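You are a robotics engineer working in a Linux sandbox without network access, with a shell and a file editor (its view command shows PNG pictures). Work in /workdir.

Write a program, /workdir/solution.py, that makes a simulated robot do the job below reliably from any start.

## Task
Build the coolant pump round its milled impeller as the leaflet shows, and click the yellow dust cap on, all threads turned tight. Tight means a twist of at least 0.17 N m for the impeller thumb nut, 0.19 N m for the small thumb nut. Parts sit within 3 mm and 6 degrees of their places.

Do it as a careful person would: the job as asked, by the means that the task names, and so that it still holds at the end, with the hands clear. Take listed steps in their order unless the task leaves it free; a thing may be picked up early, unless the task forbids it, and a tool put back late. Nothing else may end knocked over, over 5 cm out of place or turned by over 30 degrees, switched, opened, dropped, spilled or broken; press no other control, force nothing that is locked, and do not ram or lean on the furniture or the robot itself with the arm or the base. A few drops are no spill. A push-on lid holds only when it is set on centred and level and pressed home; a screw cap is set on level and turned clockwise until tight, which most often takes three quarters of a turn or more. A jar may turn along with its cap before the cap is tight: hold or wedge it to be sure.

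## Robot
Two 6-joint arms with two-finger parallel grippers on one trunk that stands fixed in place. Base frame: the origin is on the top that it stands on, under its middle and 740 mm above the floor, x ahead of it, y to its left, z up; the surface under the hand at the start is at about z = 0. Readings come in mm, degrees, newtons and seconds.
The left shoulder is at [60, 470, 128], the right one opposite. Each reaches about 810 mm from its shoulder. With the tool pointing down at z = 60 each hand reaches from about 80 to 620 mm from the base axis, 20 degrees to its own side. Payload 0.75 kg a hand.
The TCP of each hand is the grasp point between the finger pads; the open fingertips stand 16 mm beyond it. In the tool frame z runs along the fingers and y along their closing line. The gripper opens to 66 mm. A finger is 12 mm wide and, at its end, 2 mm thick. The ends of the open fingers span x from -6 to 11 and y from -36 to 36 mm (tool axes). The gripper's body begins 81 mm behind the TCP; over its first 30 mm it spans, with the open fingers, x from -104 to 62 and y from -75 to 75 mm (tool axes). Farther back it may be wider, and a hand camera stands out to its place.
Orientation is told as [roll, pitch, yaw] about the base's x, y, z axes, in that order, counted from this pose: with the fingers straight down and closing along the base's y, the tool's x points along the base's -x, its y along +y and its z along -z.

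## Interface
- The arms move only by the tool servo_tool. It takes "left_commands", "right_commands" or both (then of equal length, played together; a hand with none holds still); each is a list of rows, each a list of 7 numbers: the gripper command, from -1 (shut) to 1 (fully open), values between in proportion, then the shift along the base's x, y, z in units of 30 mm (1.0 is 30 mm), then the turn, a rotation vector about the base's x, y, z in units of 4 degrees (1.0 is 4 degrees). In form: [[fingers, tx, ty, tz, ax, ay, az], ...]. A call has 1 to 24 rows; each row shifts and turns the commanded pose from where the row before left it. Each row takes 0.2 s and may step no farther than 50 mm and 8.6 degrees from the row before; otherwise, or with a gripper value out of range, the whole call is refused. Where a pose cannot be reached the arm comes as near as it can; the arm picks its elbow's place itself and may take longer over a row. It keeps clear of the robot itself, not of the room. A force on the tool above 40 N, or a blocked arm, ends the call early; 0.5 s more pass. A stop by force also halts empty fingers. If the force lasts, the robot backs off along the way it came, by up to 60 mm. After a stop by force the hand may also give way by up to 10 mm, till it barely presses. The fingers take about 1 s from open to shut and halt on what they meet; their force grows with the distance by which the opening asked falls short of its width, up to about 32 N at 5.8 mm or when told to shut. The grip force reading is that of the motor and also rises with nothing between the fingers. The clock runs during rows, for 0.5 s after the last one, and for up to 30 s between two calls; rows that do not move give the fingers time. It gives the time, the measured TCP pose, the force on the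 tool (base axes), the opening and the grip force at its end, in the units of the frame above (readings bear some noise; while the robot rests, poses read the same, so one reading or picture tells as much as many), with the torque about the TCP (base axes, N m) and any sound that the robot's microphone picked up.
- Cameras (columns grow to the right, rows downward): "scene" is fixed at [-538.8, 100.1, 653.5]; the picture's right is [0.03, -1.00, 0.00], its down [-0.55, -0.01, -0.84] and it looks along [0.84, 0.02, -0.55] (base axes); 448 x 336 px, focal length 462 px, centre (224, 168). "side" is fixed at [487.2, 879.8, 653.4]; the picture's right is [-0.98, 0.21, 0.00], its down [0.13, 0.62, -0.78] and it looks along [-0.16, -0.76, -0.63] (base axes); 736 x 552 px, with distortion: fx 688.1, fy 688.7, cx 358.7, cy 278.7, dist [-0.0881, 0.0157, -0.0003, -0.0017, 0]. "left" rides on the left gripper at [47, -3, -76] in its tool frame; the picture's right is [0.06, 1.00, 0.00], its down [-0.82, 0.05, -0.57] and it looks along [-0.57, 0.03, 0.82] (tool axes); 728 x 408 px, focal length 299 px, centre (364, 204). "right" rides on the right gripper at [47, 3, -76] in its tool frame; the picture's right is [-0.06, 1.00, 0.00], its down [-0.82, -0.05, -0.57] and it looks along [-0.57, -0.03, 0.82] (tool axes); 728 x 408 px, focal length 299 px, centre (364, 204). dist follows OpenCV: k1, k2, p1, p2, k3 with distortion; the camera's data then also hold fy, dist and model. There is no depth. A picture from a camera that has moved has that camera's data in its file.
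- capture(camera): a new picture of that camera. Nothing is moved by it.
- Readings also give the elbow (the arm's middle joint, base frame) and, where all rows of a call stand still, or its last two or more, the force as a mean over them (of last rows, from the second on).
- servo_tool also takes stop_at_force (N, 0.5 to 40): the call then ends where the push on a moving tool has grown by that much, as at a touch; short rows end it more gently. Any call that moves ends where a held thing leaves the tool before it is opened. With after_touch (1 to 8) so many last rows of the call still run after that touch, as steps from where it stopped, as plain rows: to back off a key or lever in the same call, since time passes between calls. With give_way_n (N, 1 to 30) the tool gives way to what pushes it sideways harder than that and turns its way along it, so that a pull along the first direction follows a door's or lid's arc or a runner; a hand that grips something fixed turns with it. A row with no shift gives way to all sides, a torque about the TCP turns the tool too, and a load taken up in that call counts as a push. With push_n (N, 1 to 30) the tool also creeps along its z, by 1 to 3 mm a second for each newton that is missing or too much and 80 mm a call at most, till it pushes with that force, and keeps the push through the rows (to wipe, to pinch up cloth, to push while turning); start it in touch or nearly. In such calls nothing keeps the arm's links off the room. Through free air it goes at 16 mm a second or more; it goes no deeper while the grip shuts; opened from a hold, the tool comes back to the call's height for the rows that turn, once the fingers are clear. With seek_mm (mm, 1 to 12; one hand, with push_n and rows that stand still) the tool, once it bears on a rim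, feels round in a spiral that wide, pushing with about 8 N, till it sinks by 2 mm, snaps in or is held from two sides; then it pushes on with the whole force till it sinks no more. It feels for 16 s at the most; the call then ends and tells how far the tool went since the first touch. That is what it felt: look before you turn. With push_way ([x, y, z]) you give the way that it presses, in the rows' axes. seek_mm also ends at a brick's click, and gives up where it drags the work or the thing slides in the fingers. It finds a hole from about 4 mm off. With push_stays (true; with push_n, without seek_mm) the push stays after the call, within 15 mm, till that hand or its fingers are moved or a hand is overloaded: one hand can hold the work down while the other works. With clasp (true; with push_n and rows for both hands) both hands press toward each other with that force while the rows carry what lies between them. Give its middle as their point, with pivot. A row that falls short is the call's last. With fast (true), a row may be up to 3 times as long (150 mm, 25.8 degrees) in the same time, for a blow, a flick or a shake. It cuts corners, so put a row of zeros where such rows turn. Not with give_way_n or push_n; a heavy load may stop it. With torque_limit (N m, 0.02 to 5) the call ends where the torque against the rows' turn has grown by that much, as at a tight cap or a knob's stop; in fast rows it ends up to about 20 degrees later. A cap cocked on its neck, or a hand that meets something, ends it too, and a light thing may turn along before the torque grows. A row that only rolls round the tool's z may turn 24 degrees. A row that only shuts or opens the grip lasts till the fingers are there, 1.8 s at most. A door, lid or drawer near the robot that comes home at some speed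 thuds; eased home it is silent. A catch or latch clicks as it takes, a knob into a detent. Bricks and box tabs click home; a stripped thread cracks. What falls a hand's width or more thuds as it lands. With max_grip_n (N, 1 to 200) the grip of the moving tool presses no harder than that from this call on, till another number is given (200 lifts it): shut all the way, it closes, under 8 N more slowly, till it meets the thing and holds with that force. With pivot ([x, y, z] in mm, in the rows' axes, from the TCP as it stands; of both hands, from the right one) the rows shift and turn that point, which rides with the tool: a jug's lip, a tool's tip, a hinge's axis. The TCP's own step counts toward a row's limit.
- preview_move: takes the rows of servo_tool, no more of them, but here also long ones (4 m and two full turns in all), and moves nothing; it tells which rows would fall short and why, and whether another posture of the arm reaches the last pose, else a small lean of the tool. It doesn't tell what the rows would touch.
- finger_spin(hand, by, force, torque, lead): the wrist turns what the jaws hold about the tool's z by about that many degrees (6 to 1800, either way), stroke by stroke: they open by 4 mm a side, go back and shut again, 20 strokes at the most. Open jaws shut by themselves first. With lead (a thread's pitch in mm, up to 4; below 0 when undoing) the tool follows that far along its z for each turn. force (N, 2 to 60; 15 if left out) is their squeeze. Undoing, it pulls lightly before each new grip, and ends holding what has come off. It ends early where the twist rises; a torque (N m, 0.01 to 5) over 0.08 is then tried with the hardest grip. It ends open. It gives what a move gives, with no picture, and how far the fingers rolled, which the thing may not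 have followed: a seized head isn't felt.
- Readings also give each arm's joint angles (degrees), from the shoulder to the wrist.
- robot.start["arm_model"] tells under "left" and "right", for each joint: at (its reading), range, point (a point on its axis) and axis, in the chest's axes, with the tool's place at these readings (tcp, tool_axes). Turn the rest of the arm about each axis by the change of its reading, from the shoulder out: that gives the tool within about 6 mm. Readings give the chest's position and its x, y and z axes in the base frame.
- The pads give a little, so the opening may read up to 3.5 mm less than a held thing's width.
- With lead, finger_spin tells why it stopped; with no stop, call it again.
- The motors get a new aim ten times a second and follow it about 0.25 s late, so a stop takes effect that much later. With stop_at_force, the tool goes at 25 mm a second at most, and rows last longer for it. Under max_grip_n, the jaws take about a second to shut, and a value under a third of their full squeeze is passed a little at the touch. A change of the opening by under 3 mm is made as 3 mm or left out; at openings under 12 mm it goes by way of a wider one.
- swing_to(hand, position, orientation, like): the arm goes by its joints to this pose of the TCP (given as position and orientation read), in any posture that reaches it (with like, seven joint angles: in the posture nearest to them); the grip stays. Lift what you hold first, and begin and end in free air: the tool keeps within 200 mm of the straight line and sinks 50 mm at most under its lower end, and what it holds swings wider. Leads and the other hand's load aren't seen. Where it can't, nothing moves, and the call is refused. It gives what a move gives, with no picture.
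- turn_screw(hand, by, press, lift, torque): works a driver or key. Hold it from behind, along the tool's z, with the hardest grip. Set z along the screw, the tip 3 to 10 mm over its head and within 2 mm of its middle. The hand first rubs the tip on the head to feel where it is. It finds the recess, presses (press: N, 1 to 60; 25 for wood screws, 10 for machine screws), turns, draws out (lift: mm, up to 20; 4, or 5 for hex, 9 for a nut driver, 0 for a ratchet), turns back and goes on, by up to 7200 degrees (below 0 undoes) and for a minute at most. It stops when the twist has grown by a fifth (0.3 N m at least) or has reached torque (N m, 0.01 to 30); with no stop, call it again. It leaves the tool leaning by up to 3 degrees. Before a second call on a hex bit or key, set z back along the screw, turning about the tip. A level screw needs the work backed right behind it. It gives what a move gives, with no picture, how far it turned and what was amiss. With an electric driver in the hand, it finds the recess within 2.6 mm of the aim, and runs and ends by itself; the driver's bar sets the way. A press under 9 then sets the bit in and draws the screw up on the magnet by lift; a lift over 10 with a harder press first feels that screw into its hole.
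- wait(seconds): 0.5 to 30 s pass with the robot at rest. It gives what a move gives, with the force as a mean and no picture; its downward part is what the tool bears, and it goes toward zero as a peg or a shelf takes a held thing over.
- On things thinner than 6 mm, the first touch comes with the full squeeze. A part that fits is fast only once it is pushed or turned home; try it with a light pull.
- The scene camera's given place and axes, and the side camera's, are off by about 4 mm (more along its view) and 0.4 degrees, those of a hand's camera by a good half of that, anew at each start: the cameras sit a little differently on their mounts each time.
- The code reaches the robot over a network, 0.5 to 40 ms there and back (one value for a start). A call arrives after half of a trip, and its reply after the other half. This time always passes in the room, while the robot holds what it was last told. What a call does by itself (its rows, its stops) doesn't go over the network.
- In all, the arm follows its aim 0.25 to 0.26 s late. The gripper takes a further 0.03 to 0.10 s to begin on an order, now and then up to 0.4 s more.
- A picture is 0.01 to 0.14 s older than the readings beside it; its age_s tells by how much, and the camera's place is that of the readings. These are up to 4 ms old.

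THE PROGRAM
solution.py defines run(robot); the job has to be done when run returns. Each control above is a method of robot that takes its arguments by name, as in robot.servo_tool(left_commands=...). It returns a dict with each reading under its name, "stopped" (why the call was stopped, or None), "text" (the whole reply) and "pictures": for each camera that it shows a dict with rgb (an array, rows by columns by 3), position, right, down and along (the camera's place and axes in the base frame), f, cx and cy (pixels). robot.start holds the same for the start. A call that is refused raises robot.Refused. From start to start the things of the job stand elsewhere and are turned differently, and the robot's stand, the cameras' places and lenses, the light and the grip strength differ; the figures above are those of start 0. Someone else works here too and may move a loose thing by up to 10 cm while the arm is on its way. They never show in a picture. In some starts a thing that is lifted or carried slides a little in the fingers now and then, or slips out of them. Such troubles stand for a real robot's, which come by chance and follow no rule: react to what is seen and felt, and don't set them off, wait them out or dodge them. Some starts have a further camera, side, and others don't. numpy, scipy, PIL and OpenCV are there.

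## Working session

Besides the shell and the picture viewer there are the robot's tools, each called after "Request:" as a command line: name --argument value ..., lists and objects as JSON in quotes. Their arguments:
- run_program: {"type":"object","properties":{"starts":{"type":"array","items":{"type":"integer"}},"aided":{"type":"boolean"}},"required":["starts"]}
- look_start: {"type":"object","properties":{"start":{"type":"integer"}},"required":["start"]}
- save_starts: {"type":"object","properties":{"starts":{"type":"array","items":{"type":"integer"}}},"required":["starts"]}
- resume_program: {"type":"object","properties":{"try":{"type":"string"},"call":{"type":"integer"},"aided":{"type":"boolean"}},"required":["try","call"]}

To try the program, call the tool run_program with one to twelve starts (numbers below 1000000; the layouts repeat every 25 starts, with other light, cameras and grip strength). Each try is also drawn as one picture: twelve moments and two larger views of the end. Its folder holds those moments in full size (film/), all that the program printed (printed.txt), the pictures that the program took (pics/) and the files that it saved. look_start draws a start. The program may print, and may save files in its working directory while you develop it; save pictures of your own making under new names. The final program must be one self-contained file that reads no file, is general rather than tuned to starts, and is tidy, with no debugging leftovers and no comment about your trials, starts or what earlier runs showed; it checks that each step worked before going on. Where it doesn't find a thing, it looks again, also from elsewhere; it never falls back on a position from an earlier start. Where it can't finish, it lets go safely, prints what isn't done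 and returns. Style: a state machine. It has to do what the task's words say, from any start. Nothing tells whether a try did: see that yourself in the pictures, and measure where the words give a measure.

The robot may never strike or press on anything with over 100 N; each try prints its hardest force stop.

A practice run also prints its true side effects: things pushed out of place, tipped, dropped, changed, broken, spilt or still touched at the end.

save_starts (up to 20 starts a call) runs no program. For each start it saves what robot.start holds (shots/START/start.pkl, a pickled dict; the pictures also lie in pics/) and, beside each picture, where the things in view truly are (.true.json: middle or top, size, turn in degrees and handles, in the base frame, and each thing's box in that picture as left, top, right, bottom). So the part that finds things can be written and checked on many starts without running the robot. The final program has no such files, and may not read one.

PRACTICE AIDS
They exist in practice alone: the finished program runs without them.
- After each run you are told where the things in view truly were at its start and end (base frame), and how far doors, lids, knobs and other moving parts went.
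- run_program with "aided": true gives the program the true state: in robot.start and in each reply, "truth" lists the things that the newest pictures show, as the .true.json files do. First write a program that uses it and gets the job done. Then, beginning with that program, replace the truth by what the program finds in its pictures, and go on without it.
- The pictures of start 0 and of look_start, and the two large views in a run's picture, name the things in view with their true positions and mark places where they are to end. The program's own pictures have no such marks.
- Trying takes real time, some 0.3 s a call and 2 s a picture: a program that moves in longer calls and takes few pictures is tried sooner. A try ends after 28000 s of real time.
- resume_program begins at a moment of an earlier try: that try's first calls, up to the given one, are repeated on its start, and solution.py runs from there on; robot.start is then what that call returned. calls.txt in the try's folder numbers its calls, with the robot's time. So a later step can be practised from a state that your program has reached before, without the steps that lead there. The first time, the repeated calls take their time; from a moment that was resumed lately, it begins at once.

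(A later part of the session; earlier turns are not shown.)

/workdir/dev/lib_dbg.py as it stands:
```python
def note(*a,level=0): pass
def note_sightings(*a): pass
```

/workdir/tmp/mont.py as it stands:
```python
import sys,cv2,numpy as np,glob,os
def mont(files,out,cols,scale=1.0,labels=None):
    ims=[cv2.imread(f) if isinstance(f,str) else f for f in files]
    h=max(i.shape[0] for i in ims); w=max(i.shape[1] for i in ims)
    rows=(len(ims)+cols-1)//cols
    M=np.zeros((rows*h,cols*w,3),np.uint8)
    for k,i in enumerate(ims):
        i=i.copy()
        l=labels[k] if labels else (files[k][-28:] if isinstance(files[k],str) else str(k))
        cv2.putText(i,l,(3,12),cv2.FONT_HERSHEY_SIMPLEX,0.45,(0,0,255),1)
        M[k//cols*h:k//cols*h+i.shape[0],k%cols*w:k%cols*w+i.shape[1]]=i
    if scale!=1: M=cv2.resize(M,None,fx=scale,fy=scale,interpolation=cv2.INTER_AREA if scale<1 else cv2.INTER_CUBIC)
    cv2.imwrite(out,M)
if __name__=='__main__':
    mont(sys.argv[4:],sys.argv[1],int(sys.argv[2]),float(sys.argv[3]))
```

```bash
cd /workdir; cat src/d_vision.py src/f_sight.py
```

```text
# -------------------------------------------------------------------- vision

class Picture:
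    """One camera picture, with the means to fit shapes to it. Poses here are in the camera's frame."""

    BINS = 8

    def __init__(self, data):
        self.rgb = np.ascontiguousarray(data["rgb"][:, :, :3], np.uint8)
        self.height, self.width = self.rgb.shape[:2]
        self.focal = np.array([data["f"], data.get("fy", data["f"])])
        self.centre = np.array([data["cx"], data["cy"]]) - 0.5
        if data.get("dist") is not None:
            K = np.diag([*self.focal, 1.0])
            K[:2, 2] = self.centre
            self.rgb = cv2.undistort(self.rgb, K, np.array(data["dist"], float))
        axes = np.array([data["right"], data["down"], data["along"]], float).T
        self.camera = pose(data["position"], Rotation.from_matrix(axes).as_matrix())
        self.doubt = (5, 0.5, 0.5)      # how far the table's height and its two tilts may differ as seen from there
        self.free = np.ones((self.height, self.width), np.uint8)
        lab = cv2.cvtColor(self.rgb.astype(np.float32) / 255, cv2.COLOR_RGB2Lab)
        self.tone = np.dstack([cv2.GaussianBlur(lab[:, :, 0], (0, 0), 0.5),
                               1.5 * cv2.GaussianBlur(lab[:, :, 1:], (0, 0), 0.8)])
        self._edge_maps = self._colours = None

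    def project(self, points):
        return points[..., :2] / np.maximum(points[..., 2:], 1.0) * self.focal + self.centre

    def ray(self, pixel):
        return np.r_[(np.asarray(pixel, float) - self.centre) / self.focal, 1.0]

    def on_plane(self, pixel, z):
        """Where the ray of a pixel meets the level plane at height z."""
        ray = self.camera[:3, :3] @ self.ray(pixel)
        return self.camera[:3, 3] + ray * (z - self.camera[2, 3]) / min(ray[2], -1e-3)

    def scale_at(self, points):
        """Pixels a mm at points of the room."""
        return self.focal[0] / np.maximum(carry(inverse(self.camera), points)[..., 2], 60)

    def shows(self, pixels, border=2):
        u, v = np.round(pixels).astype(int).T
        inside = (u >= border) & (v >= border) & (u < self.width - border) & (v < self.height - border)
        return inside & (self.free[np.clip(v, 0, self.height - 1), np.clip(u, 0, self.width - 1)] > 0)

    @staticmethod
    def sample(image, pixels):
        pixels = np.asarray(pixels, np.float32)
        return cv2.remap(image, pixels[..., 0], pixels[..., 1], cv2.INTER_LINEAR, borderMode=cv2.BORDER_REPLICATE)

    @property
    def colours(self):
        """Each pixel's colour by name, told from how it differs from the wooden table's."""
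        if self._colours is None:
            logs = np.log(cv2.GaussianBlur(self.rgb.astype(np.float32), (0, 0), 0.7) + 12)
            tones = logs.mean(2), logs[..., 0] - logs[..., 1], logs[..., 2] - logs[..., 1]
            wood = (tones[0] > 4.1) & (abs(tones[1] - 0.26) < 0.19) & (abs(tones[2] + 0.32) < 0.24) & (self.free > 0)
            light, red, blue = (tone - np.median(tone[wood] if wood.any() else tone) for tone in tones)
            grey = (blue - red > 0.15) | (red < -0.085)
            self._colours = np.select(
                [(red < -0.2) & (blue > 0.42), (red < -0.27) & (blue > -0.1), (blue < -0.13) & (red < 0.12),
                 grey & (light < -0.4) | (light < -1.0), grey], [BLUE, GREEN, YELLOW, BLACK, WHITE], TABLE).astype(np.uint8)
        return self._colours

    def colours_at(self, pixels):
        """The colours at those pixels that the picture shows."""
        u, v = np.round(pixels[self.shows(pixels, 0)]).astype(int).T
        return self.colours[v, u]

    def visible_edges(self, shape, T, screens=(), clip=True):
        """Edge points of a shape that nothing hides: their numbers, places, pixels, normals and weights."""
        eye = inverse(T)[:3, 3]
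        points, tangents, weights = shape.edges(eye)
        seen = carry(T, points)
        pixels = self.project(seen)
        keep = (weights > 0) & (seen[:, 2] > 15) & ~shape.hides(points, eye)
        if clip:
            keep &= self.shows(pixels)
        for other, U in screens:
            back = inverse(U)
            keep &= ~other.hides(carry(back, seen), back[:3, 3], margin=1.0)
        along = self.project(seen + 0.1 * tangents @ T[:3, :3].T) - pixels
        along /= np.maximum(norm(along, axis=1, keepdims=True), 1e-9)
        normals = np.c_[-along[:, 1], along[:, 0]]
        return np.flatnonzero(keep), points[keep], pixels[keep], normals[keep], weights[keep]

    def find_edges(self, pixels, normals, reach):
        """Along each normal, the offset, strength and brightness step of the likeliest edge."""
        steps = np.arange(-np.ceil(reach) - 1, np.ceil(reach) + 1.01, 0.5)
        line = pixels[:, None] + normals[:, None] * steps[None, :, None]
        side = np.c_[normals[:, 1], -normals[:, 0]][:, None]
        profile = sum(self.sample(self.tone, line + k * side) for k in (-0.8, 0, 0.8)) / 3
        change = profile[:, 2:] - profile[:, :-2]
        slope = norm(change, axis=2)
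        before, middle, after = slope[:, :-2], slope[:, 1:-1], slope[:, 2:]
        worth = middle * ((middle >= before) & (middle >= after)) * np.exp(-0.5 * (steps[2:-2] / reach) ** 2)
        rows, best = np.arange(len(pixels)), worth.argmax(1)
        before, middle, after = before[rows, best], middle[rows, best], after[rows, best]
        offset = steps[2:-2][best] + 0.25 * np.clip((after - before) / np.maximum(2 * middle - before - after, 1e-6), -1, 1)
        strength = np.where(worth[rows, best] > 0, middle, 0)
        return offset, strength, change[rows, best + 1, 0] / np.maximum(middle, 1e-6)

    def fit(self, shape, T, spread, reaches=(4, 2.5, 1.5, 1.5), screens=(), prior=None):
        """Moves a shape from T till its edges lie on the picture's.

        spread is how far it may lie from prior: three shifts and three turns in its own axes.
        """
        prior = T if prior is None else prior
        stiffness = np.diag(1 / np.r_[spread, 0.25] ** 2)
        glow, result = 0.0, Fit(T, 0.0, 0, stiffness[:6, :6])
        for reach in reaches:
            _, points, pixels, normals, weights = self.visible_edges(shape, T, screens)
            if len(points) < 8:
                return Fit(T, 0.0, 0, stiffness[:6, :6])
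            offset, strength, brighter = self.find_edges(pixels, normals, reach)
            found = pixels + normals * offset[:, None]
            trust = weights * strength ** 2 / (strength ** 2 + 3.0 ** 2)
            for scale in (reach / 2, reach / 3, reach / 4):
                seen = carry(T, points)
                now = self.project(seen)
                miss = ((found - now) * normals).sum(1) + glow * brighter
                pull = np.c_[normals * self.focal, -((now - self.centre) * normals).sum(1)] / seen[:, 2:] @ T[:3, :3]
                J = np.c_[pull, np.cross(points, pull) * np.pi / 180, -brighter]
                w = trust / (1 + (miss / scale) ** 2) ** 2 / 0.5 ** 2
                H = J.T @ (J * w[:, None]) + stiffness
                step = np.linalg.solve(H, J.T @ (w * miss) - stiffness @ np.r_[step_between(prior, T), glow])
                T, glow = nudge(T, step), glow + step[6]
            hit = trust * np.exp(-0.5 * (miss / 0.7) ** 2)
            result = Fit(T, hit.sum() / weights.sum(), weights.sum(), np.linalg.inv(np.linalg.inv(H)[:6, :6]))
        return result

    def edge_maps(self):
        """For each direction, how much of an edge runs that way at or near each pixel."""
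        if self._edge_maps is None:
            gx, gy = (cv2.Sobel(self.tone, cv2.CV_32F, *d, scale=1 / 8) for d in ((1, 0), (0, 1)))
            xx, xy, yy = (gx * gx).sum(2), (gx * gy).sum(2), (gy * gy).sum(2)
            maps = []
            for a in np.arange(self.BINS) * np.pi / self.BINS:
                c, s = np.float32(np.cos(a)), np.float32(np.sin(a))
                across = np.maximum(c * c * xx + 2 * c * s * xy + s * s * yy, 0)
                clean = np.maximum(across - 3 * (xx + yy - across), 0)
                maps.append(cv2.GaussianBlur(clean / (clean + 3.0 ** 2), (0, 0), 1.0))
            maps = np.array(maps)
            self._edge_maps = np.where(self.free > 0, maps, np.float32(0.15))
        return self._edge_maps

    def slide(self, shape, T, reach, screens=()):
        """Slides a shape in its own x-y plane, by up to reach pixels, to where most edges agree."""
        _, points, pixels, normals, weights = self.visible_edges(shape, T, screens, clip=False)
        if len(points) < 8:
            return 0.0, T
        maps = self.edge_maps()
        bins = np.round(np.arctan2(normals[:, 1], normals[:, 0]) / np.pi * self.BINS).astype(int) % self.BINS
        reach = int(reach)
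        total = np.full((2 * reach + 1, 2 * reach + 1), 0.15 * weights.sum(), np.float32)
        for (u, v), k, weight in zip(np.round(pixels).astype(int) - reach, bins, weights):
            u0, v0, u1, v1 = max(u, 0), max(v, 0), min(u + 2 * reach + 1, self.width), min(v + 2 * reach + 1, self.height)
            if u1 > u0 and v1 > v0:
                total[v0 - v:v1 - v, u0 - u:u1 - u] += weight * (maps[k, v0:v1, u0:u1] - 0.15)
        dv, du = np.unravel_index(total.argmax(), total.shape)
        inside = self.shows(pixels, 0)
        middle = carry(T, points[inside].mean(0) if inside.any() else points.mean(0))
        ray = self.ray(self.project(middle) + (du - reach, dv - reach))
        facing = ray @ T[:3, 2]
        if facing * (middle @ T[:3, 2]) <= 1e-3:
            return 0.0, T
        return float(total.max() / weights.sum()), shifted(T, ray * (middle @ T[:3, 2]) / facing - middle)

    def search(self, shape, T, spread, reach, turns=(0,), screens=(), tries=3):
        """The best fit of a shape that lies up to reach pixels from T, turned by one of turns."""
        starts = sorted((self.slide(shape, T @ pose(axes=rot_z(turn)), reach, screens) for turn in turns),
                        key=lambda start: -start[0])
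        return max((self.fit(shape, U, spread, screens=screens) for _, U in starts[:tries]), key=lambda f: f.worth)


class Fit:
    """A fitted pose, the share and the number of edge points that bear it out, and its sureness."""

    def __init__(self, T, share, count, information):
        self.T, self.share, self.count, self.information = T, share, count, information
        self.worth = share * count / (count + 15)


# --------------------------------------------------------------------- sight

LEAFLET, LEAFLET_LEAN = leaflet_shape(), pose(axes=rot([-30, 0, 0]))


class Thing:
    """A part at a pose, with how like it it looked and at how many pixels a mm."""

    def __init__(self, kind, T, likeness=1.0, scale=1.0):
        self.kind, self.T, self.likeness, self.scale = kind, T, likeness, scale

    @property
    def worth(self):
        return self.likeness * min(self.scale, 1.5) ** 0.5

    def overlaps(self, other):
        small, large = sorted((self.kind.radius, other.kind.radius))
        return norm(self.T[:2, 3] - other.T[:2, 3]) < 0.6 * large + 0.4 * small + 5 / min(self.scale, other.scale)


def hidden(points, eye, screens, margin=3):
    result = np.zeros(len(points), bool)
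    for shape, T in screens:
        result |= shape.hides(carry(inverse(T), points), carry(inverse(T), eye), margin)
    return result


def find_leaflet(pictures):
    """Where the leaflet's board stands: there, its outline has paper inside and none outside."""
    x, y, turn = np.meshgrid(np.arange(250, 800, 12), np.arange(-450, 450, 12), np.arange(-170, -9, 4), indexing="ij")
    places = np.c_[x.ravel(), y.ravel(), turn.ravel()].astype(np.float32)
    for fine in (False, True):
        score = sum(leaflet_score(picture, places, 8 if fine else 16) for picture in pictures)
        best = places[score.argmax()]
        places = best + np.array(list(itertools.product(range(-15, 16, 3), range(-15, 16, 3), range(-4, 5))), np.float32)
    return pose([*best[:2], 0], rot_z(best[2])), score.max()


def leaflet_score(picture, places, margin):
    paper = (picture.colours == WHITE) * np.clip(picture.tone[..., 0] / np.percentile(picture.tone[..., 0], 95), 0, 1) ** 2
    known = ((picture.colours != BLACK) & (picture.free > 0)).astype(np.float32)
    image = cv2.copyMakeBorder(np.dstack([paper * known, known]).astype(np.float32), 1, 1, 1, 1, cv2.BORDER_CONSTANT)
    points = LEAFLET.points[::1 if margin < 10 else 2]
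    inward = np.cross(LEAFLET.tangents, [0, -1, 0])[::1 if margin < 10 else 2] * margin
    back, score = inverse(picture.camera).astype(np.float32), np.zeros(len(places), np.float32)
    c, s = np.cos(np.radians(places[:, 2])), np.sin(np.radians(places[:, 2]))

    def read(point):
        x, y, z = carry(LEAFLET_LEAN, point).astype(np.float32)
        seen = np.c_[places[:, 0] + c * x - s * y, places[:, 1] + s * x + c * y, 0 * c + z] @ back[:3, :3].T + back[:3, 3]
        u, v = np.clip(picture.project(seen) + 1.5, 0, [picture.width + 1, picture.height + 1]).astype(int).T
        return image[v, u].T

    for point, step in zip(points, inward):
        (inside, inside_known), (outside, outside_known) = read(point + step), read(point - step)
        score += (inside - outside) * inside_known * outside_known + 0.3 * (inside - 0.5 * inside_known)
    return score / len(points)


def patches(picture):
    """Middles, sizes and colours of the patches that stand out from the table."""
    for colours in ([WHITE, BLACK, YELLOW, GREEN, BLUE], [WHITE, GREEN], [WHITE], [BLACK], [YELLOW], [BLUE]):
        mask = np.isin(picture.colours, colours).astype(np.uint8) & picture.free
        mask = cv2.morphologyEx(cv2.morphologyEx(mask, cv2.MORPH_CLOSE, np.ones((3, 3))), cv2.MORPH_OPEN, np.ones((3, 3)))
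        count, labels, stats, middles = cv2.connectedComponentsWithStats(mask)
        for i in range(1, count):
            left, top, width, height, area = stats[i]
            if area >= 25:
                window = np.s_[top:top + height, left:left + width]
                yield middles[i], area, np.bincount(picture.colours[window][labels[window] == i], minlength=6) / area


def silhouette(picture, kind, T):
    """The colours within a part's outline and just round it, and the share of the part that is in view."""
    eye = carry(inverse(T), picture.camera[:3, 3])
    shadow = -eye[:2] * kind.height / max(eye[2] - kind.height, 20)
    side = np.linspace(-1, 1, 28) * (1.35 * kind.radius + 0.6 * norm(shadow) + 3)
    ground = np.array([(x + shadow[0] / 2, y + shadow[1] / 2, -0.01) for x in side for y in side])
    inside = kind.shape.hides(ground, eye, margin=0)
    fringe = ~kind.shape.hides(ground, eye, margin=2) & kind.shape.hides(ground, eye, margin=4 + kind.radius / 6)
    pixels = picture.project(carry(inverse(picture.camera) @ T, ground))
    within = picture.colours_at(pixels[inside])
    return within, picture.colours_at(pixels[fringe]), len(within) / max(inside.sum(), 1)


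def likeness(picture, kind, fit):
    """How much a fitted part looks the part, from 0 to 1."""
    within, around, shown = silhouette(picture, kind, picture.camera @ fit.T)
    if shown < 0.55 or len(around) < 4:
        return 0.0
    return fit.share * np.isin(within, kind.colours).mean() ** 0.5 * (1 - np.isin(around, kind.colours).mean()) * shown ** 0.3


def sight(picture, kind, place, reach, turns=None):
    """The best fit of a kind of part that stands on the table within reach mm of a pose."""
    T = inverse(picture.camera) @ place
    scale = picture.scale_at(place[:3, 3])
    fit = picture.search(kind.shape, T, (20, 20, *picture.doubt, 10 if kind.period else 0.1), 2 + reach * scale,
                         turns or range(0, kind.period or 1, 6), tries=6 if kind.period == 360 else 3)
    return Thing(kind, level(picture.camera @ fit.T), likeness(picture, kind, fit), scale)


def sightings(picture, kinds, screens):
    """The parts of these kinds that a picture shows, the likeliest first."""
    eye, found, tried = picture.camera[:3, 3], [], []
    for middle, area, shares in patches(picture):
        for kind in kinds:
            place = picture.on_plane(middle, kind.height / 2)
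            scale = picture.scale_at(place)
            size = area / scale ** 2 / kind.radius ** 2
            if GREEN in kind.colours:
                fits = shares[GREEN] > 0.01 and shares[WHITE] > 0.2 and 0.1 < size < 4
            else:
                fits = shares[kind.colours].sum() > 0.4 and 0.4 < size < 7.5 - min(kind.radius, 45) / 9
            if (fits and scale * kind.radius > 3.5 and eye[2] > 0.55 * norm(place[:2] - eye[:2]) and norm(place[:2]) < 800
                    and not any(other is kind and norm(place - spot) < 0.3 * kind.radius for other, spot in tried)
                    and not hidden([place], eye, screens)[0]):
                tried.append((kind, place))
                found.append(sight(picture, kind, pose(place * [1, 1, 0]), kind.radius * (0.5 + 0.5 * (GREEN in kind.colours))))
    chosen = []
    for thing in sorted(found, key=lambda thing: -thing.likeness - thing.kind.radius / 300):
        bulky = [(other.kind.shape, other.T) for other in chosen if other.kind.radius > 2 * thing.kind.radius]
        if (thing.likeness > 0.33 and not any(thing.overlaps(other) for other in chosen)
                and not hidden([thing.T[:3, 3] + UP * thing.kind.height / 2], eye, bulky)[0]):
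            chosen.append(thing)
    return chosen


def pins_in(picture, holder):
    """The pins that stand in a holder; from afar, both are taken to be there."""
    back, pins = inverse(picture.camera), []
    for x in POCKETS:
        T = holder.T @ pose([x, 0, POCKET_FLOOR])
        fit = picture.fit(PIN.shape, back @ T, (0.6, 0.6, 0.2, 2, 2, 0.1), (2.5, 1.5, 1.5), [(HOLDER.shape, back @ holder.T)])
        note(f"  pin share {fit.share:.2f} n {fit.count:.0f} scale {holder.scale:.2f}", level=2)  #dbg
        if fit.count < 10 or holder.scale < 1:
            pins.append(Thing(PIN, T, 0.3, holder.scale))
        elif fit.share > 0.4:
            pins.append(Thing(PIN, picture.camera @ fit.T, fit.share, holder.scale))
    return pins
```

```bash
cd /workdir; cat src/g_room.py src/h_plan.py dev/x_dbg.py; cat dev/lg; cat dev/lib.py
```

```text
# ---------------------------------------------------------------------- room

def solid(cylinders=(), boxes=()):
    shape = Shape()
    shape.cylinders, shape.boxes = list(cylinders), list(boxes)
    return shape


class Room:
    """What stands where, and ways for the arms that keep clear of it."""

    CELL = 15
    CELLS = np.stack(np.meshgrid(np.arange(-330, 751, CELL), np.arange(-690, 751, CELL), [0.0], indexing="ij"), -1)[:, :, 0]

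    def __init__(self, arms):
        self.things = []
        self.pedestal = Thing(Kind("pedestal", pedestal_shape(), [GREEN, WHITE], 100, PLATE, 360), None)
        self.bare = np.zeros(self.CELLS.shape[:2], bool)        # where the table's top has been seen
        self.searched = np.zeros_like(self.bare)                # what has been seen well since a search began
        self.fixtures = [(solid([(0, 0, 45, 0, 0, 40), (0, 0, 32, 0, 40, 95)]), pose()),
                         (solid([(0, 0, 22, 0, 0, 600)]), pose([0, 0, 70], rot([0, -18.4, 0])))]
        self.fixtures += [(solid([(0, 0, 105, 0, 0, 20), (0, 0, 80, 0, 20, 150), (-135, 0, 50, 0, 0, 50)]),
                           pose(arm.linkage.shoulder * [1, 1, 0])) for arm in arms]

    def add_leaflet(self, T):
        """Enters the leaflet's board, its foot, and the wall behind it."""
        self.fixtures += [(solid(boxes=[(0, 0, 0, 218, 8, 0, 312)]), T @ LEAFLET_LEAN),
                          (solid(boxes=[(0, 100, 0, 215, 100, 0, 3), (0, 830, 0, 1200, 600, 0, 1200)]), T)]

    def screens(self):
        return self.fixtures + [(self.pedestal.kind.shape, self.pedestal.T)] * (self.pedestal.T is not None)

    def forget(self, thing):
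        self.things = [other for other in self.things if other is not thing]

    def in_view(self, picture, points, least_scale):
        """Which points a picture shows, steeply and large enough."""
        eye, scale = picture.camera[:3, 3], picture.scale_at(points)
        seen = carry(inverse(picture.camera), points)
        shown = (seen[:, 2] > 60) & (scale > least_scale) & (eye[2] > 0.6 * norm(points[:, :2] - eye[:2], axis=1))
        shown[shown] = picture.shows(picture.project(seen[shown]), 8)
        shown[shown] = ~hidden(points[shown], eye, self.screens(), 10)
        return shown

    def observe(self, picture):
        """Takes in the loose parts that a picture shows, and forgets those that it shows to be gone. Returns the former."""
        cells = self.CELLS.reshape(-1, 3)
        shown = self.in_view(picture, cells, 0.3)
        colours = picture.colours_at(picture.project(carry(inverse(picture.camera), cells[shown])))
        self.bare.reshape(-1)[np.flatnonzero(shown)[colours == TABLE]] = True
        self.searched.reshape(-1)[shown & (picture.scale_at(cells) > 0.7)] = True
        for thing in [thing for thing in self.things if thing.kind is not PIN]:
            if self.in_view(picture, thing.T[None, :3, 3], min(0.8 * thing.scale, 1.0))[0]:
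                within = silhouette(picture, thing.kind, thing.T)[0]
                if len(within) and (within == TABLE).mean() > 0.9:
                    self.forget(thing)
        seen = sightings(picture, LOOSE, self.screens())
        for new in list(seen):
            rivals = [thing for thing in self.things if thing.kind is not PIN and thing.overlaps(new)]
            if new.scale > 1.2 and new.likeness > 0.5 or all(new.worth > 0.8 * thing.worth for thing in rivals):
                self.things = [thing for thing in self.things if thing not in rivals] + [new]
                if new.kind is HOLDER and new.likeness > 0.45:
                    pins = pins_in(picture, new)
                    self.things = [thing for thing in self.things if thing.kind is not PIN] + pins
                    seen += pins
        note_sightings(picture, seen)  #dbg
        return [thing for thing in seen if thing in self.things]

    def gap(self, middles, radii, but=()):
        """For each set of balls, how near it comes to anything."""
        least = np.full(len(middles), 100.0)
        low, high = middles.min((0, 1)) - 200, middles.max((0, 1)) + 200
        near = [(thing.kind.shape, thing.T) for thing in self.things
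                if thing not in but and (thing.T[:3, 3] > low).all() and (thing.T[:3, 3] < high).all()]
        for shape, T in self.screens() + near:
            least = np.minimum(least, (shape.gap(carry(inverse(T), middles)) - radii).min(1))
        return least

    def clearance(self, arm, angles, width, but=(), load=True):
        return self.gap(*arm.balls(angles, width, load), but=but)

    def route(self, arm, goal):
        """The shortest of a few ways to the angles goal that keeps clear and high, or else the clearest."""
        def raised(angles, height, radius):
            T = arm.linkage.forward(angles)
            T[2, 3] = max(T[2, 3], height)
            wrist = T[:3, 3] - arm.linkage.hand * T[:3, 2] - arm.linkage.shoulder
            now = norm(wrist[:2])
            wanted = min(max(now, 190), radius, np.sqrt(max(588 ** 2 - wrist[2] ** 2, 1e4)))
            return arm.linkage.solve(shifted(T, np.r_[wrist[:2] * (wanted / now - 1), 0]))

        def gaps(path):
            middles, radii = arm.balls(path, arm.width if arm.load else max(arm.width, arm.opening))
            return np.minimum(self.gap(middles, radii), (middles[..., 2] - radii).min(1) - 40)

        ends, best = gaps([arm.angles, goal]), (np.inf, None, 0)
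        for height, radius in itertools.product((0, 140, 200, 260, 330), (600, 400, 300, 200)):
            stations = [raised(arm.angles, height, 600), raised(arm.angles, height, radius),
                        raised(goal, height, radius), raised(goal, height, 600), goal]
            path = arm.sweep(stations if height or radius < 600 else [goal])
            if len(path) < best[0]:
                steps, free = np.arange(len(path)), gaps(path)
                wanted = np.minimum(45, np.minimum(ends[0] + 8 * steps, ends[1] + 8 * steps[::-1]))
                best = min(best, (len(path) + 4 * max((wanted - free).max(), 0), path, free.min()), key=lambda way: way[0])
        note(f"  route gap {best[2]:.0f} ends", ends, level=0 if best[2] < min(*ends, 25) - 5 else 3)  #dbg
        return best[1]


# ------------------------------------------------------------------ planning

class Step:
    """A part and its seat on the pedestal. entry is how far above the seat it first meets what guides it."""

    def __init__(self, kind, place, entry, turns=range(0, 360, 15), pitch=0.0):
        self.kind, self.entry, self.pitch = kind, entry, pitch
        self.seats = [pose(place, rot_z(turn)) for turn in turns]


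STEPS = [Step(SEAL, (0, 0, 40), SHAFT_TOP - 40),
         Step(SPACER, (0, 0, 49), SHAFT_TOP - 49),
         *(Step(PIN, polar(HOLE_CIRCLE, angle, 26), 14) for angle in HOLES),
         Step(IMPELLER, (0, 0, 58), SHAFT_TOP - 58, range(30, 390, 60)),
         Step(IMPELLER_NUT, (0, 0, 89), SHAFT_TOP - 89, pitch=1.25),
         Step(CASING, (0, 0, 40), STUD_TOP - 40, [0]),
         Step(COVER, (0, 0, 80), STUD_TOP - 80, [0, 120, 240]),
         *(Step(NUT, polar(STUD_CIRCLE, angle, 88), STUD_TOP - 88, pitch=1.0) for angle in STUDS),
         Step(CAP, (0, 0, 107), 11)]

NEVER = 1e3     # the cost of what cannot be done


def tip_for(kind):
    """The point of the tool that is set on a part's axis or wall; nuts turn about the tool's own axis."""
    return TIP * [0, 1, 1] if kind in (NUT, IMPELLER_NUT) else TIP


def opening_for(kind):
    return min(kind.width + 21, Arm.OPEN)


def let_go_at(kind):
    """How wide the fingers open on the pedestal; inside the casing there is little room."""
    return kind.width + (5 if kind is CASING else 8)


def grasps(kind):
    """Tool poses in the part's frame, and how far each leans."""
    if kind is CASING:
        spots = [(polar(34, angle), angle + turn) for angle in range(0, 360, 60) for turn in (90, -90)]
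    else:
        spots = [(np.zeros(3), turn) for turn in range(0, 360, 15)]
    leans, corner = ((0, -8, 8, -16), 0) if kind is CASING else ((0, -8, 8, -16, 16, -24, 24, -30), 1 / 13)
    poses = [pose(spot + UP * (kind.grip_z + abs(lean) * corner), rot_z(turn) @ DOWN @ rot([0, lean, 0])) @ pose(-tip_for(kind))
             for lean in leans for spot, turn in spots]
    return np.array(poses), np.repeat(np.abs(leans), len(spots))


class Planner:
    """Chooses arms, grasps and places by their cost: for little room, a stretched elbow and a twisted wrist."""

    def __init__(self, arms, room):
        self.arms, self.room, self.banned = arms, room, []

    def costs(self, arm, poses, lifts, width, elbow, but=(), twist=0):
        """The cost of each tool pose, reached from the given offsets, with an elbow bent that far at least."""
        _, first, back = np.unique(np.round(poses.reshape(-1, 16) + 1e-4, 2), axis=0, return_index=True, return_inverse=True)
        ways = np.repeat(poses[first][:, None], lifts.shape[-2], 1)
        ways[..., :3, 3] += lifts[first] if lifts.ndim == 3 else lifts
        angles = arm.angles_for(ways)
        bend = angles[..., 2].min(1)
        possible = arm.allows(angles).all(1) & (bend > elbow)
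        cost = np.full(len(ways), NEVER)
        if possible.any():
            room = self.room.clearance(arm, angles[possible].reshape(-1, 6), width, but, load=False)
            room = room.reshape(-1, ways.shape[1]).min(1)
            at = angles[possible, 0]
            cost[possible] = (np.interp(room, (-3, -2.9, 0, 4, 15), (NEVER, 20, 8, 3, 0)) + np.maximum(60 - bend[possible], 0) ** 2 / 25
                              + np.abs(at[:, 5] - twist) / 50 + np.maximum(np.abs(at[:, 5]) - 140, 0) / 3 + np.abs(at[:, 3]) / 10)
        for other, T in self.banned:
            if other is arm:
                cost[norm((ways[:, 0] - T)[:, :3] * [40, 40, 40, 1], axis=(1, 2)) < 12] = NEVER
        return cost[back.ravel()]

    def seat_costs(self, arm, step, grips):
        """For each pose of the tool in the part's frame, the cost of setting the part on each of its seats."""
        poses = self.room.pedestal.T @ np.array(step.seats) @ grips[:, None]
        lifts = np.outer((0, 12, step.entry + 30), UP)
        return self.costs(arm, poses.reshape(-1, 4, 4), lifts, let_go_at(step.kind), 44, twist=-60 * (step.pitch > 0)).reshape(len(grips), -1)

    def plan(self, thing, step, present=None):
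        """The arm and the grasp for a thing, and whether they bring it to its seat or only to a better place."""
        kind, best = thing.kind, (NEVER, None)
        grips, leans = grasps(kind)
        but = [other for other in self.room.things if other is thing or kind is PIN and other.kind is HOLDER]
        for arm in self.arms:
            poses = thing.T @ grips
            lifts = -poses[:, None, :3, 2] * np.array([0, 15, kind.height - kind.grip_z + 40])[:, None]
            fetch = self.costs(arm, poses, lifts, opening_for(kind), 38, but) + (leans / 8) ** 2
            if arm is present:
                fetch += np.minimum(norm(poses[:, :3, :3] - arm.pose[:3, :3], axis=(1, 2)) * 3, 1) - 3
            direct = fetch + self.seat_costs(arm, step, grips).min(1) + NEVER * (leans > 0) * (step.pitch > 0)
            for cost, straight in ((direct, True), (fetch + 30 + NEVER * (kind is PIN), False)):
                if cost.min() < best[0] and cost.min() < NEVER / 2:
                    best = cost.min(), (arm, grips[cost.argmin()], straight)
        return best

    def resting_place(self, arm, step):
        """A free, level pose for an arm's load, from where an upright hand can take it to its seat."""
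        room, kind = self.room, step.kind
        grips, leans = grasps(kind)
        builder = min(self.arms, key=lambda other: self.seat_costs(other, step, grips[leans == 0]).min())
        free = cv2.distanceTransform(room.bare.astype(np.uint8), cv2.DIST_L2, 5) * room.CELL - kind.radius
        cells, free = room.CELLS[free > 10], free[free > 10]
        free = np.minimum(free + 15, room.gap(cells[:, None] + UP * 15, np.array([kind.radius])))
        cost = np.interp(free, (15, 30, 55), (NEVER, 8, 0)) + norm(cells[:, :2] - room.pedestal.T[:2, 3], axis=1) / 100
        for other in (arm, builder):
            cost += np.interp(norm(cells[:, :2] - other.linkage.shoulder[:2], axis=1), (150, 230, 500, 580, 640), (50, 0, 0, 12, 50))
        best = (NEVER, None)
        for i in np.argsort(cost)[:12]:
            places = np.array([pose(cells[i], rot_z(turn)) for turn in range(0, 360, 15)])
            total = cost[i] + self.costs(arm, places @ inverse(arm.held), np.outer((0, 20, 60), UP), kind.width + 16, 38)
            total += self.costs(builder, places[0] @ grips[leans == 0], np.outer((0, 20, 60), UP), opening_for(kind), 42).min()
            best = min(best, (total.min(), places[total.argmin()]), key=lambda choice: choice[0])
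        return best[1]

    def in_the_clear(self, arm, poses, least=40):
        """The angles of those poses that an arm can take with room to spare."""
        angles = arm.angles_for(np.array(poses))
        angles = angles[arm.allows(angles) & (angles[:, 2] > 38)]
        return angles[self.room.clearance(arm, angles, arm.OPEN) > least] if len(angles) else angles

    def hover(self, arm, thing, T):
        """Angles from which the camera sees all of a thing that is to be gripped at pose T."""
        kind = thing.kind
        wide, back = (45 if kind is PIN else kind.radius), kind.height - kind.grip_z + 45
        poses = [T @ pose([side * wide, 0, -back - far * wide]) for side, far in ((0.5, 0.8), (0, 0.8), (0.5, 0), (0, 0))]
        return [*self.in_the_clear(arm, poses, 15), arm.angles_for(poses[-1])][0]

    def round_shoulder(self, arm, radius, angle, height, twist=0):
        """An upright tool pose; the angle counts from straight ahead toward the other arm."""
        angle *= -np.sign(arm.linkage.shoulder[1])
        return pose(arm.linkage.shoulder * [1, 1, 0] + polar(radius, angle, height), rot_z(angle + twist) @ DOWN)

    def parking(self, arm):
        poses = [self.round_shoulder(arm, radius, angle, 250) for radius in (210, 170) for angle in (45, 65, 85, 105)]
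        return [*self.in_the_clear(arm, poses), arm.angles_for(poses[-1])][0]

    def pedestal_views(self, arm):
        """Angles from which an arm's camera sees the pedestal, from different sides."""
        middle = self.room.pedestal.T[:3, 3]
        way = bearing(middle - arm.linkage.shoulder)
        middle = middle - polar(max(norm((middle - arm.linkage.shoulder)[:2]) - 510, 0), way)
        return self.in_the_clear(arm, [pose(middle - polar(60, way + turn) + UP * height, rot_z(way + turn) @ DOWN)
                                       for turn, height in ((0, 185), (70, 185), (-70, 185), (-35, 230), (35, 230), (0, 260))], 25)

    def lookout(self, pictures, hints):
        """The arm and the angles from which most is seen of what has not been searched, above all near the hints."""
        cells = self.room.CELLS[::2, ::2][~self.room.searched[::2, ::2]]
        cells = cells[self.room.gap(cells[:, None] + UP, np.zeros(1)) > 5]
        interest = sum(weight * np.exp(-(norm(cells[:, :2] - place[:2], axis=1) / spread) ** 2) for place, spread, weight in hints)
        best = (0.5, None, None)
        for arm in self.arms:
            picture = copy.copy(pictures[arm.hand])
            poses = [self.round_shoulder(arm, radius, angle, 230, twist) for radius in (220, 340, 460)
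                     for angle in range(-25, 140, 20) for twist in range(-150, 151, 60)]
            for angles in self.in_the_clear(arm, poses):
                picture.camera = arm.pose_at(angles) @ arm.mount
                gain = interest[self.room.in_view(picture, cells, 0.75)].sum() / (1 + np.abs(angles - arm.angles).max() / 400)
                best = max(best, (gain, arm, angles), key=lambda choice: choice[0])
        return best[1:]




# ---- development harness
import pickle,time,sys
np.set_printoptions(suppress=True,precision=1,linewidth=220)
KINDS={'shaft seal':SEAL,'bronze spacer':SPACER,'milled impeller':IMPELLER,'dowel pin':PIN,'pump casing':CASING,'inlet cover':COVER,'impeller thumb nut':IMPELLER_NUT,'dust cap':CAP,'small thumb nut':NUT,'dowel holder':HOLDER}
class Spy:
    def __init__(s,robot): s.r=robot; s.start=robot.start; s.Refused=robot.Refused; s.truth=robot.start.get('truth'); s.n=0; s.last=robot.start; s.cams=[]
    def __getattr__(s,name):
        f=getattr(s.r,name)
        def g(**k):
            try: r=f(**k)
            except s.Refused as e: s.n+=1; note('REFUSED',name,str(e)[:300]); raise
            s.n+=1; s.last=r
            if r.get('truth'): s.truth=r['truth']
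            if sounds(r): note('SOUND',sounds(r))
            return r
        return g
def sounds(r): return [l[:120] for l in r.get('text','').split('\n') if 'sound' in l.lower() or 'heard' in l.lower()]
SPY=None; LOG=None; CAMS=[]; _print=print
def note(*a,level=0):
    s=f'[{SPY.n}] '+' '.join(f'{x:.2f}' if isinstance(x,float) else str(x) for x in a)
    LOG.write(f'{level} {s}\n'); LOG.flush()
    if level<0: _print(s)
def print(*a): note(*a,level=-1)
def note_sightings(pic,seen):
    note('  sees',', '.join(f'{t.kind.name.split()[0]}-{t.kind.name.split()[-1]} {t.T[0,3]:.0f},{t.T[1,3]:.0f} {t.likeness:.2f}/{t.scale:.1f}' for t in seen),level=1)
def note_truth(job):
    tr=SPY.truth
    if not tr: return
    p=[t for t in tr if t['name']=='pump pedestal']
    if not p: return
    P=pose([*p[0]['centre'][:2],0],rot_z(p[0]['yaw'])); c=carry(P@job.seat,[0,0,8])
    ts=[t for t in tr if KINDS.get(t['name']) is job.step.kind]
    if ts:
        t=min(ts,key=lambda t:norm(t['centre']-c)); note('   truth',t['name'],carry(inverse(P),t['centre']),t['foot_top_z'],'tilt',t['tilt'],'ped',p[0]['centre'][:2],p[0]['yaw'])
class _P(pickle.Pickler):
    def persistent_id(s,o):
        if isinstance(o,Spy): return ('robot',)
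        if isinstance(o,Kind) and o.name!='pedestal': return ('kind',o.name)
        if isinstance(o,Step): return ('step',STEPS.index(o))
        if isinstance(o,type) and globals().get(o.__name__) is o and o.__module__==__name__: return ('class',o.__name__)
class _U(pickle.Unpickler):
    def persistent_load(s,p):
        if p[0]=='robot': return SPY
        if p[0]=='step': return STEPS[p[1]]
        if p[0]=='kind': return [k for k in globals().values() if isinstance(k,Kind) and k.name==p[1]][0]
        return globals()[p[1]]
def note_state(job,state):
    name=state.__name__
    note('==',name,job.step.kind.name if job.steps else '',f"t={job.arms[0].reply.get('time',0):.0f}",level=0)
    if name in ('next_step','recover','align','screw','press','find_pedestal','check'):
        for v in job.views.values(): v._edge_maps=v._colours=None; v.rgb=v.tone=None
        for a in job.arms: a.reply={k:v for k,v in a.reply.items() if k!='pictures'}
        with open(f'ck_{SPY.n}.pkl','wb') as f: _P(f).dump((SPY.n,SPY.truth,job,name))
    if name==STOP_AT[0] and len(STEPS)-len(job.steps)>=STOP_AT[1]: raise SystemExit
_look=Arm.look
def _logged(arm):
    p=_look(arm); CAMS.append(dict(n=SPY.n,hand=arm.hand,camera=p.camera,mount=arm.mount,width=arm.width,ped=arm.calibration.pedestal(),held=arm.held if arm.load else None,load=arm.load and arm.load.kind.name,truth=SPY.truth,doubt=p.doubt)); return p
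Arm.look=_logged
def run(robot):
    global SPY,LOG
    SPY=Spy(robot); LOG=open('log.txt','w'); t0=time.process_time()
    try:
        if FROM: SPY.n,SPY.truth,job,name=_U(open(FROM,'rb')).load(); job.run(getattr(job,name))
        else: Job(SPY).run()
    except SystemExit: pass
    except Exception:
        import traceback; note(traceback.format_exc()[-900:],level=-1)
    finally: pickle.dump(CAMS,open('cams.pkl','wb')); _print('calls',SPY.n,'cpu',round(time.process_time()-t0))
#!/bin/bash
# lg run level [grep-from] 
awk -v L=${2:-0} '$1<=L || $1 !~ /^-?[0-9]$/ {sub(/^-?[0-9] /,""); print}' /workdir/runs/$1/log.txt | cut -c1-${W:-200}
import sys,glob,pickle,json,time
sys.path.insert(0,'/workdir/tmp')
for _f in sorted(glob.glob('/workdir/src/*.py')): exec(compile(open(_f).read(),_f,'exec'))
np.set_printoptions(suppress=True,precision=2,linewidth=190)
from mont import mont
exec(open('/workdir/dev/lib_dbg.py').read())
def overlay(pic,items,s=2,box=None,gam=1.):
    im=cv2.resize(pic.rgb[:,:,::-1],None,fx=s,fy=s,interpolation=cv2.INTER_CUBIC)
    if gam!=1: im=cv2.convertScaleAbs((im/255.)**gam*255)
    for it in items:
        sh,T=it[:2]; scr=it[2] if len(it)>2 else ()
        _,P,uv,n,w=pic.visible_edges(sh,T,scr)
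        if not len(uv): continue
        off,st,br=pic.find_edges(uv,n,1.5)
        for p,o,t in zip(uv,off,st):
            cv2.circle(im,tuple(int(x) for x in np.round(((p+.5)*s-.5)*16)),int(16*max(1,s/3)),(0,255,0) if abs(o)<.8 and t>3 else (0,0,255),-1,cv2.LINE_AA,4)
    if box: im=im[int(box[1]*s):int(box[3]*s),int(box[0]*s):int(box[2]*s)]
    return im
def read_pose(r,h): return pose(r[h+'_position'],Rotation.from_euler('xyz',r[h+'_orientation'],degrees=True).as_matrix()@DOWN)
def shape_fit(make,par,free,views,rounds=6,reach=(3,2,1.5,1.5,1.5,1.5),spread=(30,30,30,8,8,8),sig=2.,verbose=True):
    """views: list of [pic,T,extra]; joint GN over shape params and poses"""
    par=dict(par); p0=dict(par)
    for it in range(rounds):
        A=np.eye(len(free))/sig**2; bb=np.array([(p0[k]-par[k])/sig**2 for k in free]); sc=[]
        for v in views:
            pic=v[0]; ex=v[2:] ; sh=make(par,*ex)
            f=pic.fit(sh,v[1],spread,reaches=(reach[min(it,len(reach)-1)],)); v[1]=T=f.T; sc.append(f.share)
            idx,P,uv,n,w=pic.visible_edges(sh,T); r=reach[min(it,len(reach)-1)]
            if len(idx)<8: continue
            off,st,br=pic.find_edges(uv,n,r); eye=inverse(T)[:3,3]
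            Js=[]
            for k in free:
                P2=make({**par,k:par[k]+.01},*ex).edges(eye)[0][idx]; Js.append(((pic.project(carry(T,P2))-uv)*n).sum(1)/.01)
            Jp=[((pic.project(carry(nudge(T,np.eye(6)[i]*.01),P))-uv)*n).sum(1)/.01 for i in range(6)]+[-br]
            Js=np.array(Js).T; Jp=np.array(Jp).T
            W=w*st**2/(st**2+9)/(1+(off/(r/2.5))**2)**2/.25
            Hp=Jp.T@(Jp*W[:,None])+np.diag(1/np.r_[spread,.25]**2); C=Js.T@(Jp*W[:,None]); Hi=np.linalg.inv(Hp)
            A+=Js.T@(Js*W[:,None])-C@Hi@C.T; bb+=Js.T@(W*off)-C@Hi@(Jp.T@(W*off))
        d=np.linalg.solve(A,bb)
        for k,x in zip(free,d): par[k]+=x
    if verbose:
        sd=np.sqrt(np.diag(np.linalg.inv(A)))
        print('share',np.round(sc,2)); print(', '.join(f'{k}={par[k]:.2f}±{s:.2f}' for k,s in zip(free,sd)))
    return par
KINDS={'shaft seal':SEAL,'bronze spacer':SPACER,'milled impeller':IMPELLER,'dowel pin':PIN,'pump casing':CASING,'inlet cover':COVER,'impeller thumb nut':IMPELLER_NUT,'dust cap':CAP,'small thumb nut':NUT,'dowel holder':HOLDER}
def judge(thing,truth,tol=30):
    c=[(norm(np.array(t['centre'][:2])-thing.T[:2,3]),t['name']) for t in truth if t['name'] in KINDS and t['name']!='dowel pin']
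    d,n=min(c); return ('ok' if KINDS[n] is thing.kind else n) if d<tol else 'none',d
def cams(run): return {c['n']:c for c in pickle.load(open(f'/workdir/runs/{run}/cams.pkl','rb'))}
def load_pic(run,n,cam=None):
    fs=sorted([f for f in glob.glob(f'/workdir/runs/{run}/pics/*.png') if f.endswith(('left.png','right.png'))],key=lambda f:int(f.split('/')[-1].split('_')[0])); C=list(cams(run)); f=fs[len(fs)-len(C)+C.index(n)]; d=json.load(open(f[:-4]+'.json')); d['rgb']=cv2.imread(f)[:,:,::-1]; p=Picture(d); c=cams(run).get(n)
    if c and cam in (None,c['hand']):
        p.camera,p.doubt=c['camera'],c['doubt']; cov=np.zeros_like(p.free)
        for o in finger_outlines(c['width']): cv2.fillPoly(cov,[np.round(p.project(carry(inverse(c['mount']),o))).astype(np.int32)],1)
        p.free=1-cv2.dilate(cov,np.ones((7,7),np.uint8))
    return p,c
```

```bash
cd /workdir; ls runs/015_start6 | head -60; dev/lg 015_start6 0 | head -150
```

```text
calls.txt
cams.pkl
ck_0.pkl
ck_115.pkl
ck_116.pkl
ck_132.pkl
ck_146.pkl
ck_171.pkl
ck_172.pkl
ck_187.pkl
ck_199.pkl
ck_21.pkl
ck_220.pkl
ck_221.pkl
ck_237.pkl
ck_258.pkl
ck_277.pkl
ck_298.pkl
ck_324.pkl
ck_325.pkl
ck_340.pkl
ck_354.pkl
ck_368.pkl
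ck_37.pkl
ck_421.pkl
ck_422.pkl
ck_449.pkl
ck_480.pkl
ck_481.pkl
ck_497.pkl
ck_509.pkl
ck_531.pkl
ck_532.pkl
ck_576.pkl
ck_590.pkl
ck_643.pkl
ck_644.pkl
ck_661.pkl
ck_676.pkl
ck_69.pkl
ck_70.pkl
ck_721.pkl
ck_722.pkl
ck_739.pkl
ck_752.pkl
ck_768.pkl
ck_814.pkl
ck_815.pkl
ck_832.pkl
ck_85.pkl
ck_858.pkl
ck_873.pkl
ck_874.pkl
film
film.png
log.txt
pics
printed.txt
solution.py
[0] == set_up shaft seal t=0
[0] leaflet [460. -87.] -128.00 1.6173247
[0] == find_pedestal shaft seal t=0
[6] == calibrate shaft seal t=4
[13] offsets left [-0.  -0.   0.4  2.4  0.8 -3.5] [ 242.1   16.6 -134.1]
[21] offsets right [ 0.4  0.2 -0.3  0.3 -0.8 -1. ] [ 241.5   16.  -134.2]
[21] == next_step shaft seal t=25
[21] == find shaft seal t=25
[21] == approach shaft seal t=25
[21]  plan left lean 0 direct True cost 5 [-39.6  29.6  88.2  -2.4  61.   -6.2] [414.2 174.6  -0.1]
[25] == pick shaft seal t=41
[37] == align shaft seal t=52
[49] == insert shaft seal t=64
[66] == release shaft seal t=82
[69] == check shaft seal t=86
[70]  CHECK shaft seal share 0.90 n 28 [ 0.1  0.1 -0.7 -0.4  0.1  0. ]
[70]    truth shaft seal [-0.7  0.7 45. ] [40.0, 49.0] tilt 0 ped [240.0, 14.0] -135.00
[70] == next_step bronze spacer t=86
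[70] == find bronze spacer t=86
[70] == approach bronze spacer t=86
[70]  plan left lean 0 direct True cost 5 [-58.8   4.6 128.   -2.5  46.1   4.6] [214.7 213.   -0.2]
[73] == pick bronze spacer t=90
[85] == align bronze spacer t=101
[96] == insert bronze spacer t=109
[112] == release bronze spacer t=125
[115] == check bronze spacer t=130
[116]  CHECK bronze spacer share 0.87 n 38 [ 0.   0.7  2.5 -1.  -1.1 -0. ]
[116]    truth bronze spacer [-0.7  0.7 54. ] [49.0, 58.0] tilt 0 ped [240.0, 14.0] -135.00
[116] == next_step dowel pin t=130
[116] == find dowel pin t=130
[116] == approach dowel pin t=130
[116]  plan right lean -8 direct True cost 3 [ 98.4   6.3 119.3  -3.3  47.7  19. ] [  11.3 -109.9    5.1]
[120] == pick dowel pin t=132
[132] == align dowel pin t=132
[143] == back_off dowel pin t=132
[146] == align dowel pin t=132
[157] == insert dowel pin t=132
[166] == release dowel pin t=132
[171] == check dowel pin t=132
[172]  CHECK dowel pin share 0.81 n 22 [ 0.1 -0.1 -0.9 -0.3  0.2 -0. ]
[172]    truth dowel pin [-46.   26.2  46. ] [26.0, 66.0] tilt 0 ped [240.0, 14.0] -135.00
[172] == next_step dowel pin t=132
[172] == find dowel pin t=132
[172] == approach dowel pin t=132
[172]  plan right lean -8 direct True cost 2 [102.4  -0.7 128.7  -1.   45.3   6.3] [  -9.8 -157.7    3.9]
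[175] == pick dowel pin t=132
[187] == align dowel pin t=132
[198] == back_off dowel pin t=132
[199] == align dowel pin t=132
[210] == insert dowel pin t=132
[217] == release dowel pin t=132
[220] == check dowel pin t=132
[221]  CHECK dowel pin share 0.80 n 22 [-0.1  0.3 -1.2  0.3  0.5 -0. ]
[221]    truth dowel pin [ -0.7 -51.6  46. ] [26.0, 66.0] tilt 0 ped [240.0, 14.0] -135.00
[221] == next_step impeller t=132
[221] == find impeller t=132
[221] == approach impeller t=132
[221]  plan left lean 0 direct True cost 2 [-21.2  37.4  70.3  -2.4  71.    6.9] [536.  284.3  -1.6]
[225] == pick impeller t=231
[237] == align impeller t=242
[248] == insert impeller t=252
[257] == back_off impeller t=261
[258] == align impeller t=264
[269] == insert impeller t=270
[276] == back_off impeller t=278
[277] == align impeller t=280
[288] == insert impeller t=287
[297] == back_off impeller t=296
[298] == align impeller t=299
[309] == insert impeller t=306
[321] == release impeller t=319
[324] == check impeller t=322
[325]  CHECK impeller share 0.65 n 65 [ 0.   0.  -0.   0.  -0.1 -0.3]
[325]    truth milled impeller [ 0.  0. 73.] [58.0, 89.0] tilt 0 ped [240.0, 14.0] -135.00
[325] == next_step impeller thumb nut t=322
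[325] == find impeller thumb nut t=322
[325] == approach impeller thumb nut t=322
[325]  plan left lean 0 direct True cost 3 [-78.1  -8.  143.5  -2.4  43.3   0.3] [105.8 248.8  -0.8]
[328] == pick impeller thumb nut t=325
[340] == align impeller thumb nut t=336
[351] == insert impeller thumb nut t=345
[353] == back_off impeller thumb nut t=348
[354] == align impeller thumb nut t=350
[365] == insert impeller thumb nut t=356
[368] == screw impeller thumb nut t=359
[418] == release impeller thumb nut t=444
[421] == check impeller thumb nut t=447
[422]  CHECK impeller thumb nut share 0.73 n 39 [-0.4 -0.2 -0.5  0.4 -0.1 -0. ]
[422]    truth impeller thumb nut [ 0.  0. 99.] [89.0, 110.0] tilt 0 ped [240.0, 14.0] -135.00
[422] == next_step casing t=447
[422] == find casing t=447
[422] == approach casing t=447
[422]  plan left lean 0 direct True cost 10 [-15.4  12.7 110.5  -2.2  55.5  93.3] [389.  382.9  -3.6]
[431] == find casing t=466
[431] == search casing t=466
[434] == find casing t=468
[434] == approach casing t=468
[434]  plan left lean 0 direct True cost 10 [-15.4  12.8 110.5  -2.2  55.5  93.3] [389.1 382.9  -3.7]
[437] == pick casing t=474
[449] == align casing t=486
[460] == insert casing t=494
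[476] == release casing t=511
[480] == check casing t=516
[481]  CHECK casing share 0.89 n 96 [ 0.6 -0.3 -0.2 -0.1 -0.   0.1]
[481]    truth pump casing [ 2.1  0.7 60. ] [40.0, 80.0] tilt 0 ped [240.0, 14.0] -135.00
[481] == next_step inlet cover t=516
[481] == find inlet cover t=516
[481] == approach inlet cover t=516
[481]  plan right lean -8 direct True cost 3 [ 64.4  -1.2 131.3  -2.8  43.2  15.3] [ 197.8 -190.3    0.1]
[485] == pick inlet cover t=518
[497] == align inlet cover t=518
[508] == back_off inlet cover t=518
[509] == align inlet cover t=518
[520] == insert inlet cover t=518
[528] == release inlet cover t=518
[531] == check inlet cover t=518
[532]  CHECK inlet cover share 0.83 n 93 [-0.  -0.1 -0.5  0.3  0.2 -0.1]
[532]    truth inlet cover [-11.3  -5.7  99. ] [80.0, 118.0] tilt 0 ped [240.0, 14.0] -135.00
[532] == next_step small thumb nut t=518
[532] == find small thumb nut t=518
[532] == approach small thumb nut t=518
[532]  plan left lean 0 direct False cost 31 [-65.6  11.8 116.2  -2.3  51.   27.6] [205.1 146.6   0.8]
[536] == pick small thumb nut t=566
[548] == set_down small thumb nut t=576
[557]   set down at [104.6 -59.9   0.6] 10.50
[560] == approach small thumb nut t=589
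[560]  plan right lean 0 direct True cost 2 [ 83.3  20.2 103.5  -0.5  57.   -5.4] [104.6 -59.9   0. ]
[564] == pick small thumb nut t=592
[576] == align small thumb nut t=592
[587] == insert small thumb nut t=592
[590] == screw small thumb nut t=592
[640] == release small thumb nut t=592
[643] == check small thumb nut t=592
[644]  CHECK small thumb nut share 0.84 n 55 [-0.3 -0.5  1.7  1.3 -0.8  0. ]
[644]    truth small thumb nut [ 0.  53.7 96. ] [88.0, 104.0] tilt 0 ped [240.0, 14.0] -135.00
[644] == next_step small thumb nut t=592
[644] == find small thumb nut t=592
[644] == approach small thumb nut t=592
[644]  plan left lean 0 direct True cost 3 [-49.   18.  106.4  -2.3  54.5  -0.8] [318.6 170.8   0.9]
[649] == pick small thumb nut t=724
[661] == align small thumb nut t=734
[672] == insert small thumb nut t=744
[676] == screw small thumb nut t=748
[718] == release small thumb nut t=822
[721] == check small thumb nut t=825
[722]  CHECK small thumb nut share 0.84 n 55 [ 0.4 -0.3  1.  -1.4  0.6  0. ]
[722]    truth small thumb nut [-46.  -26.2  96. ] [88.0, 104.0] tilt 0 ped [240.0, 14.0] -135.00
[722] == next_step small thumb nut t=825
[722] == find small thumb nut t=825
[722] == approach small thumb nut t=825
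```

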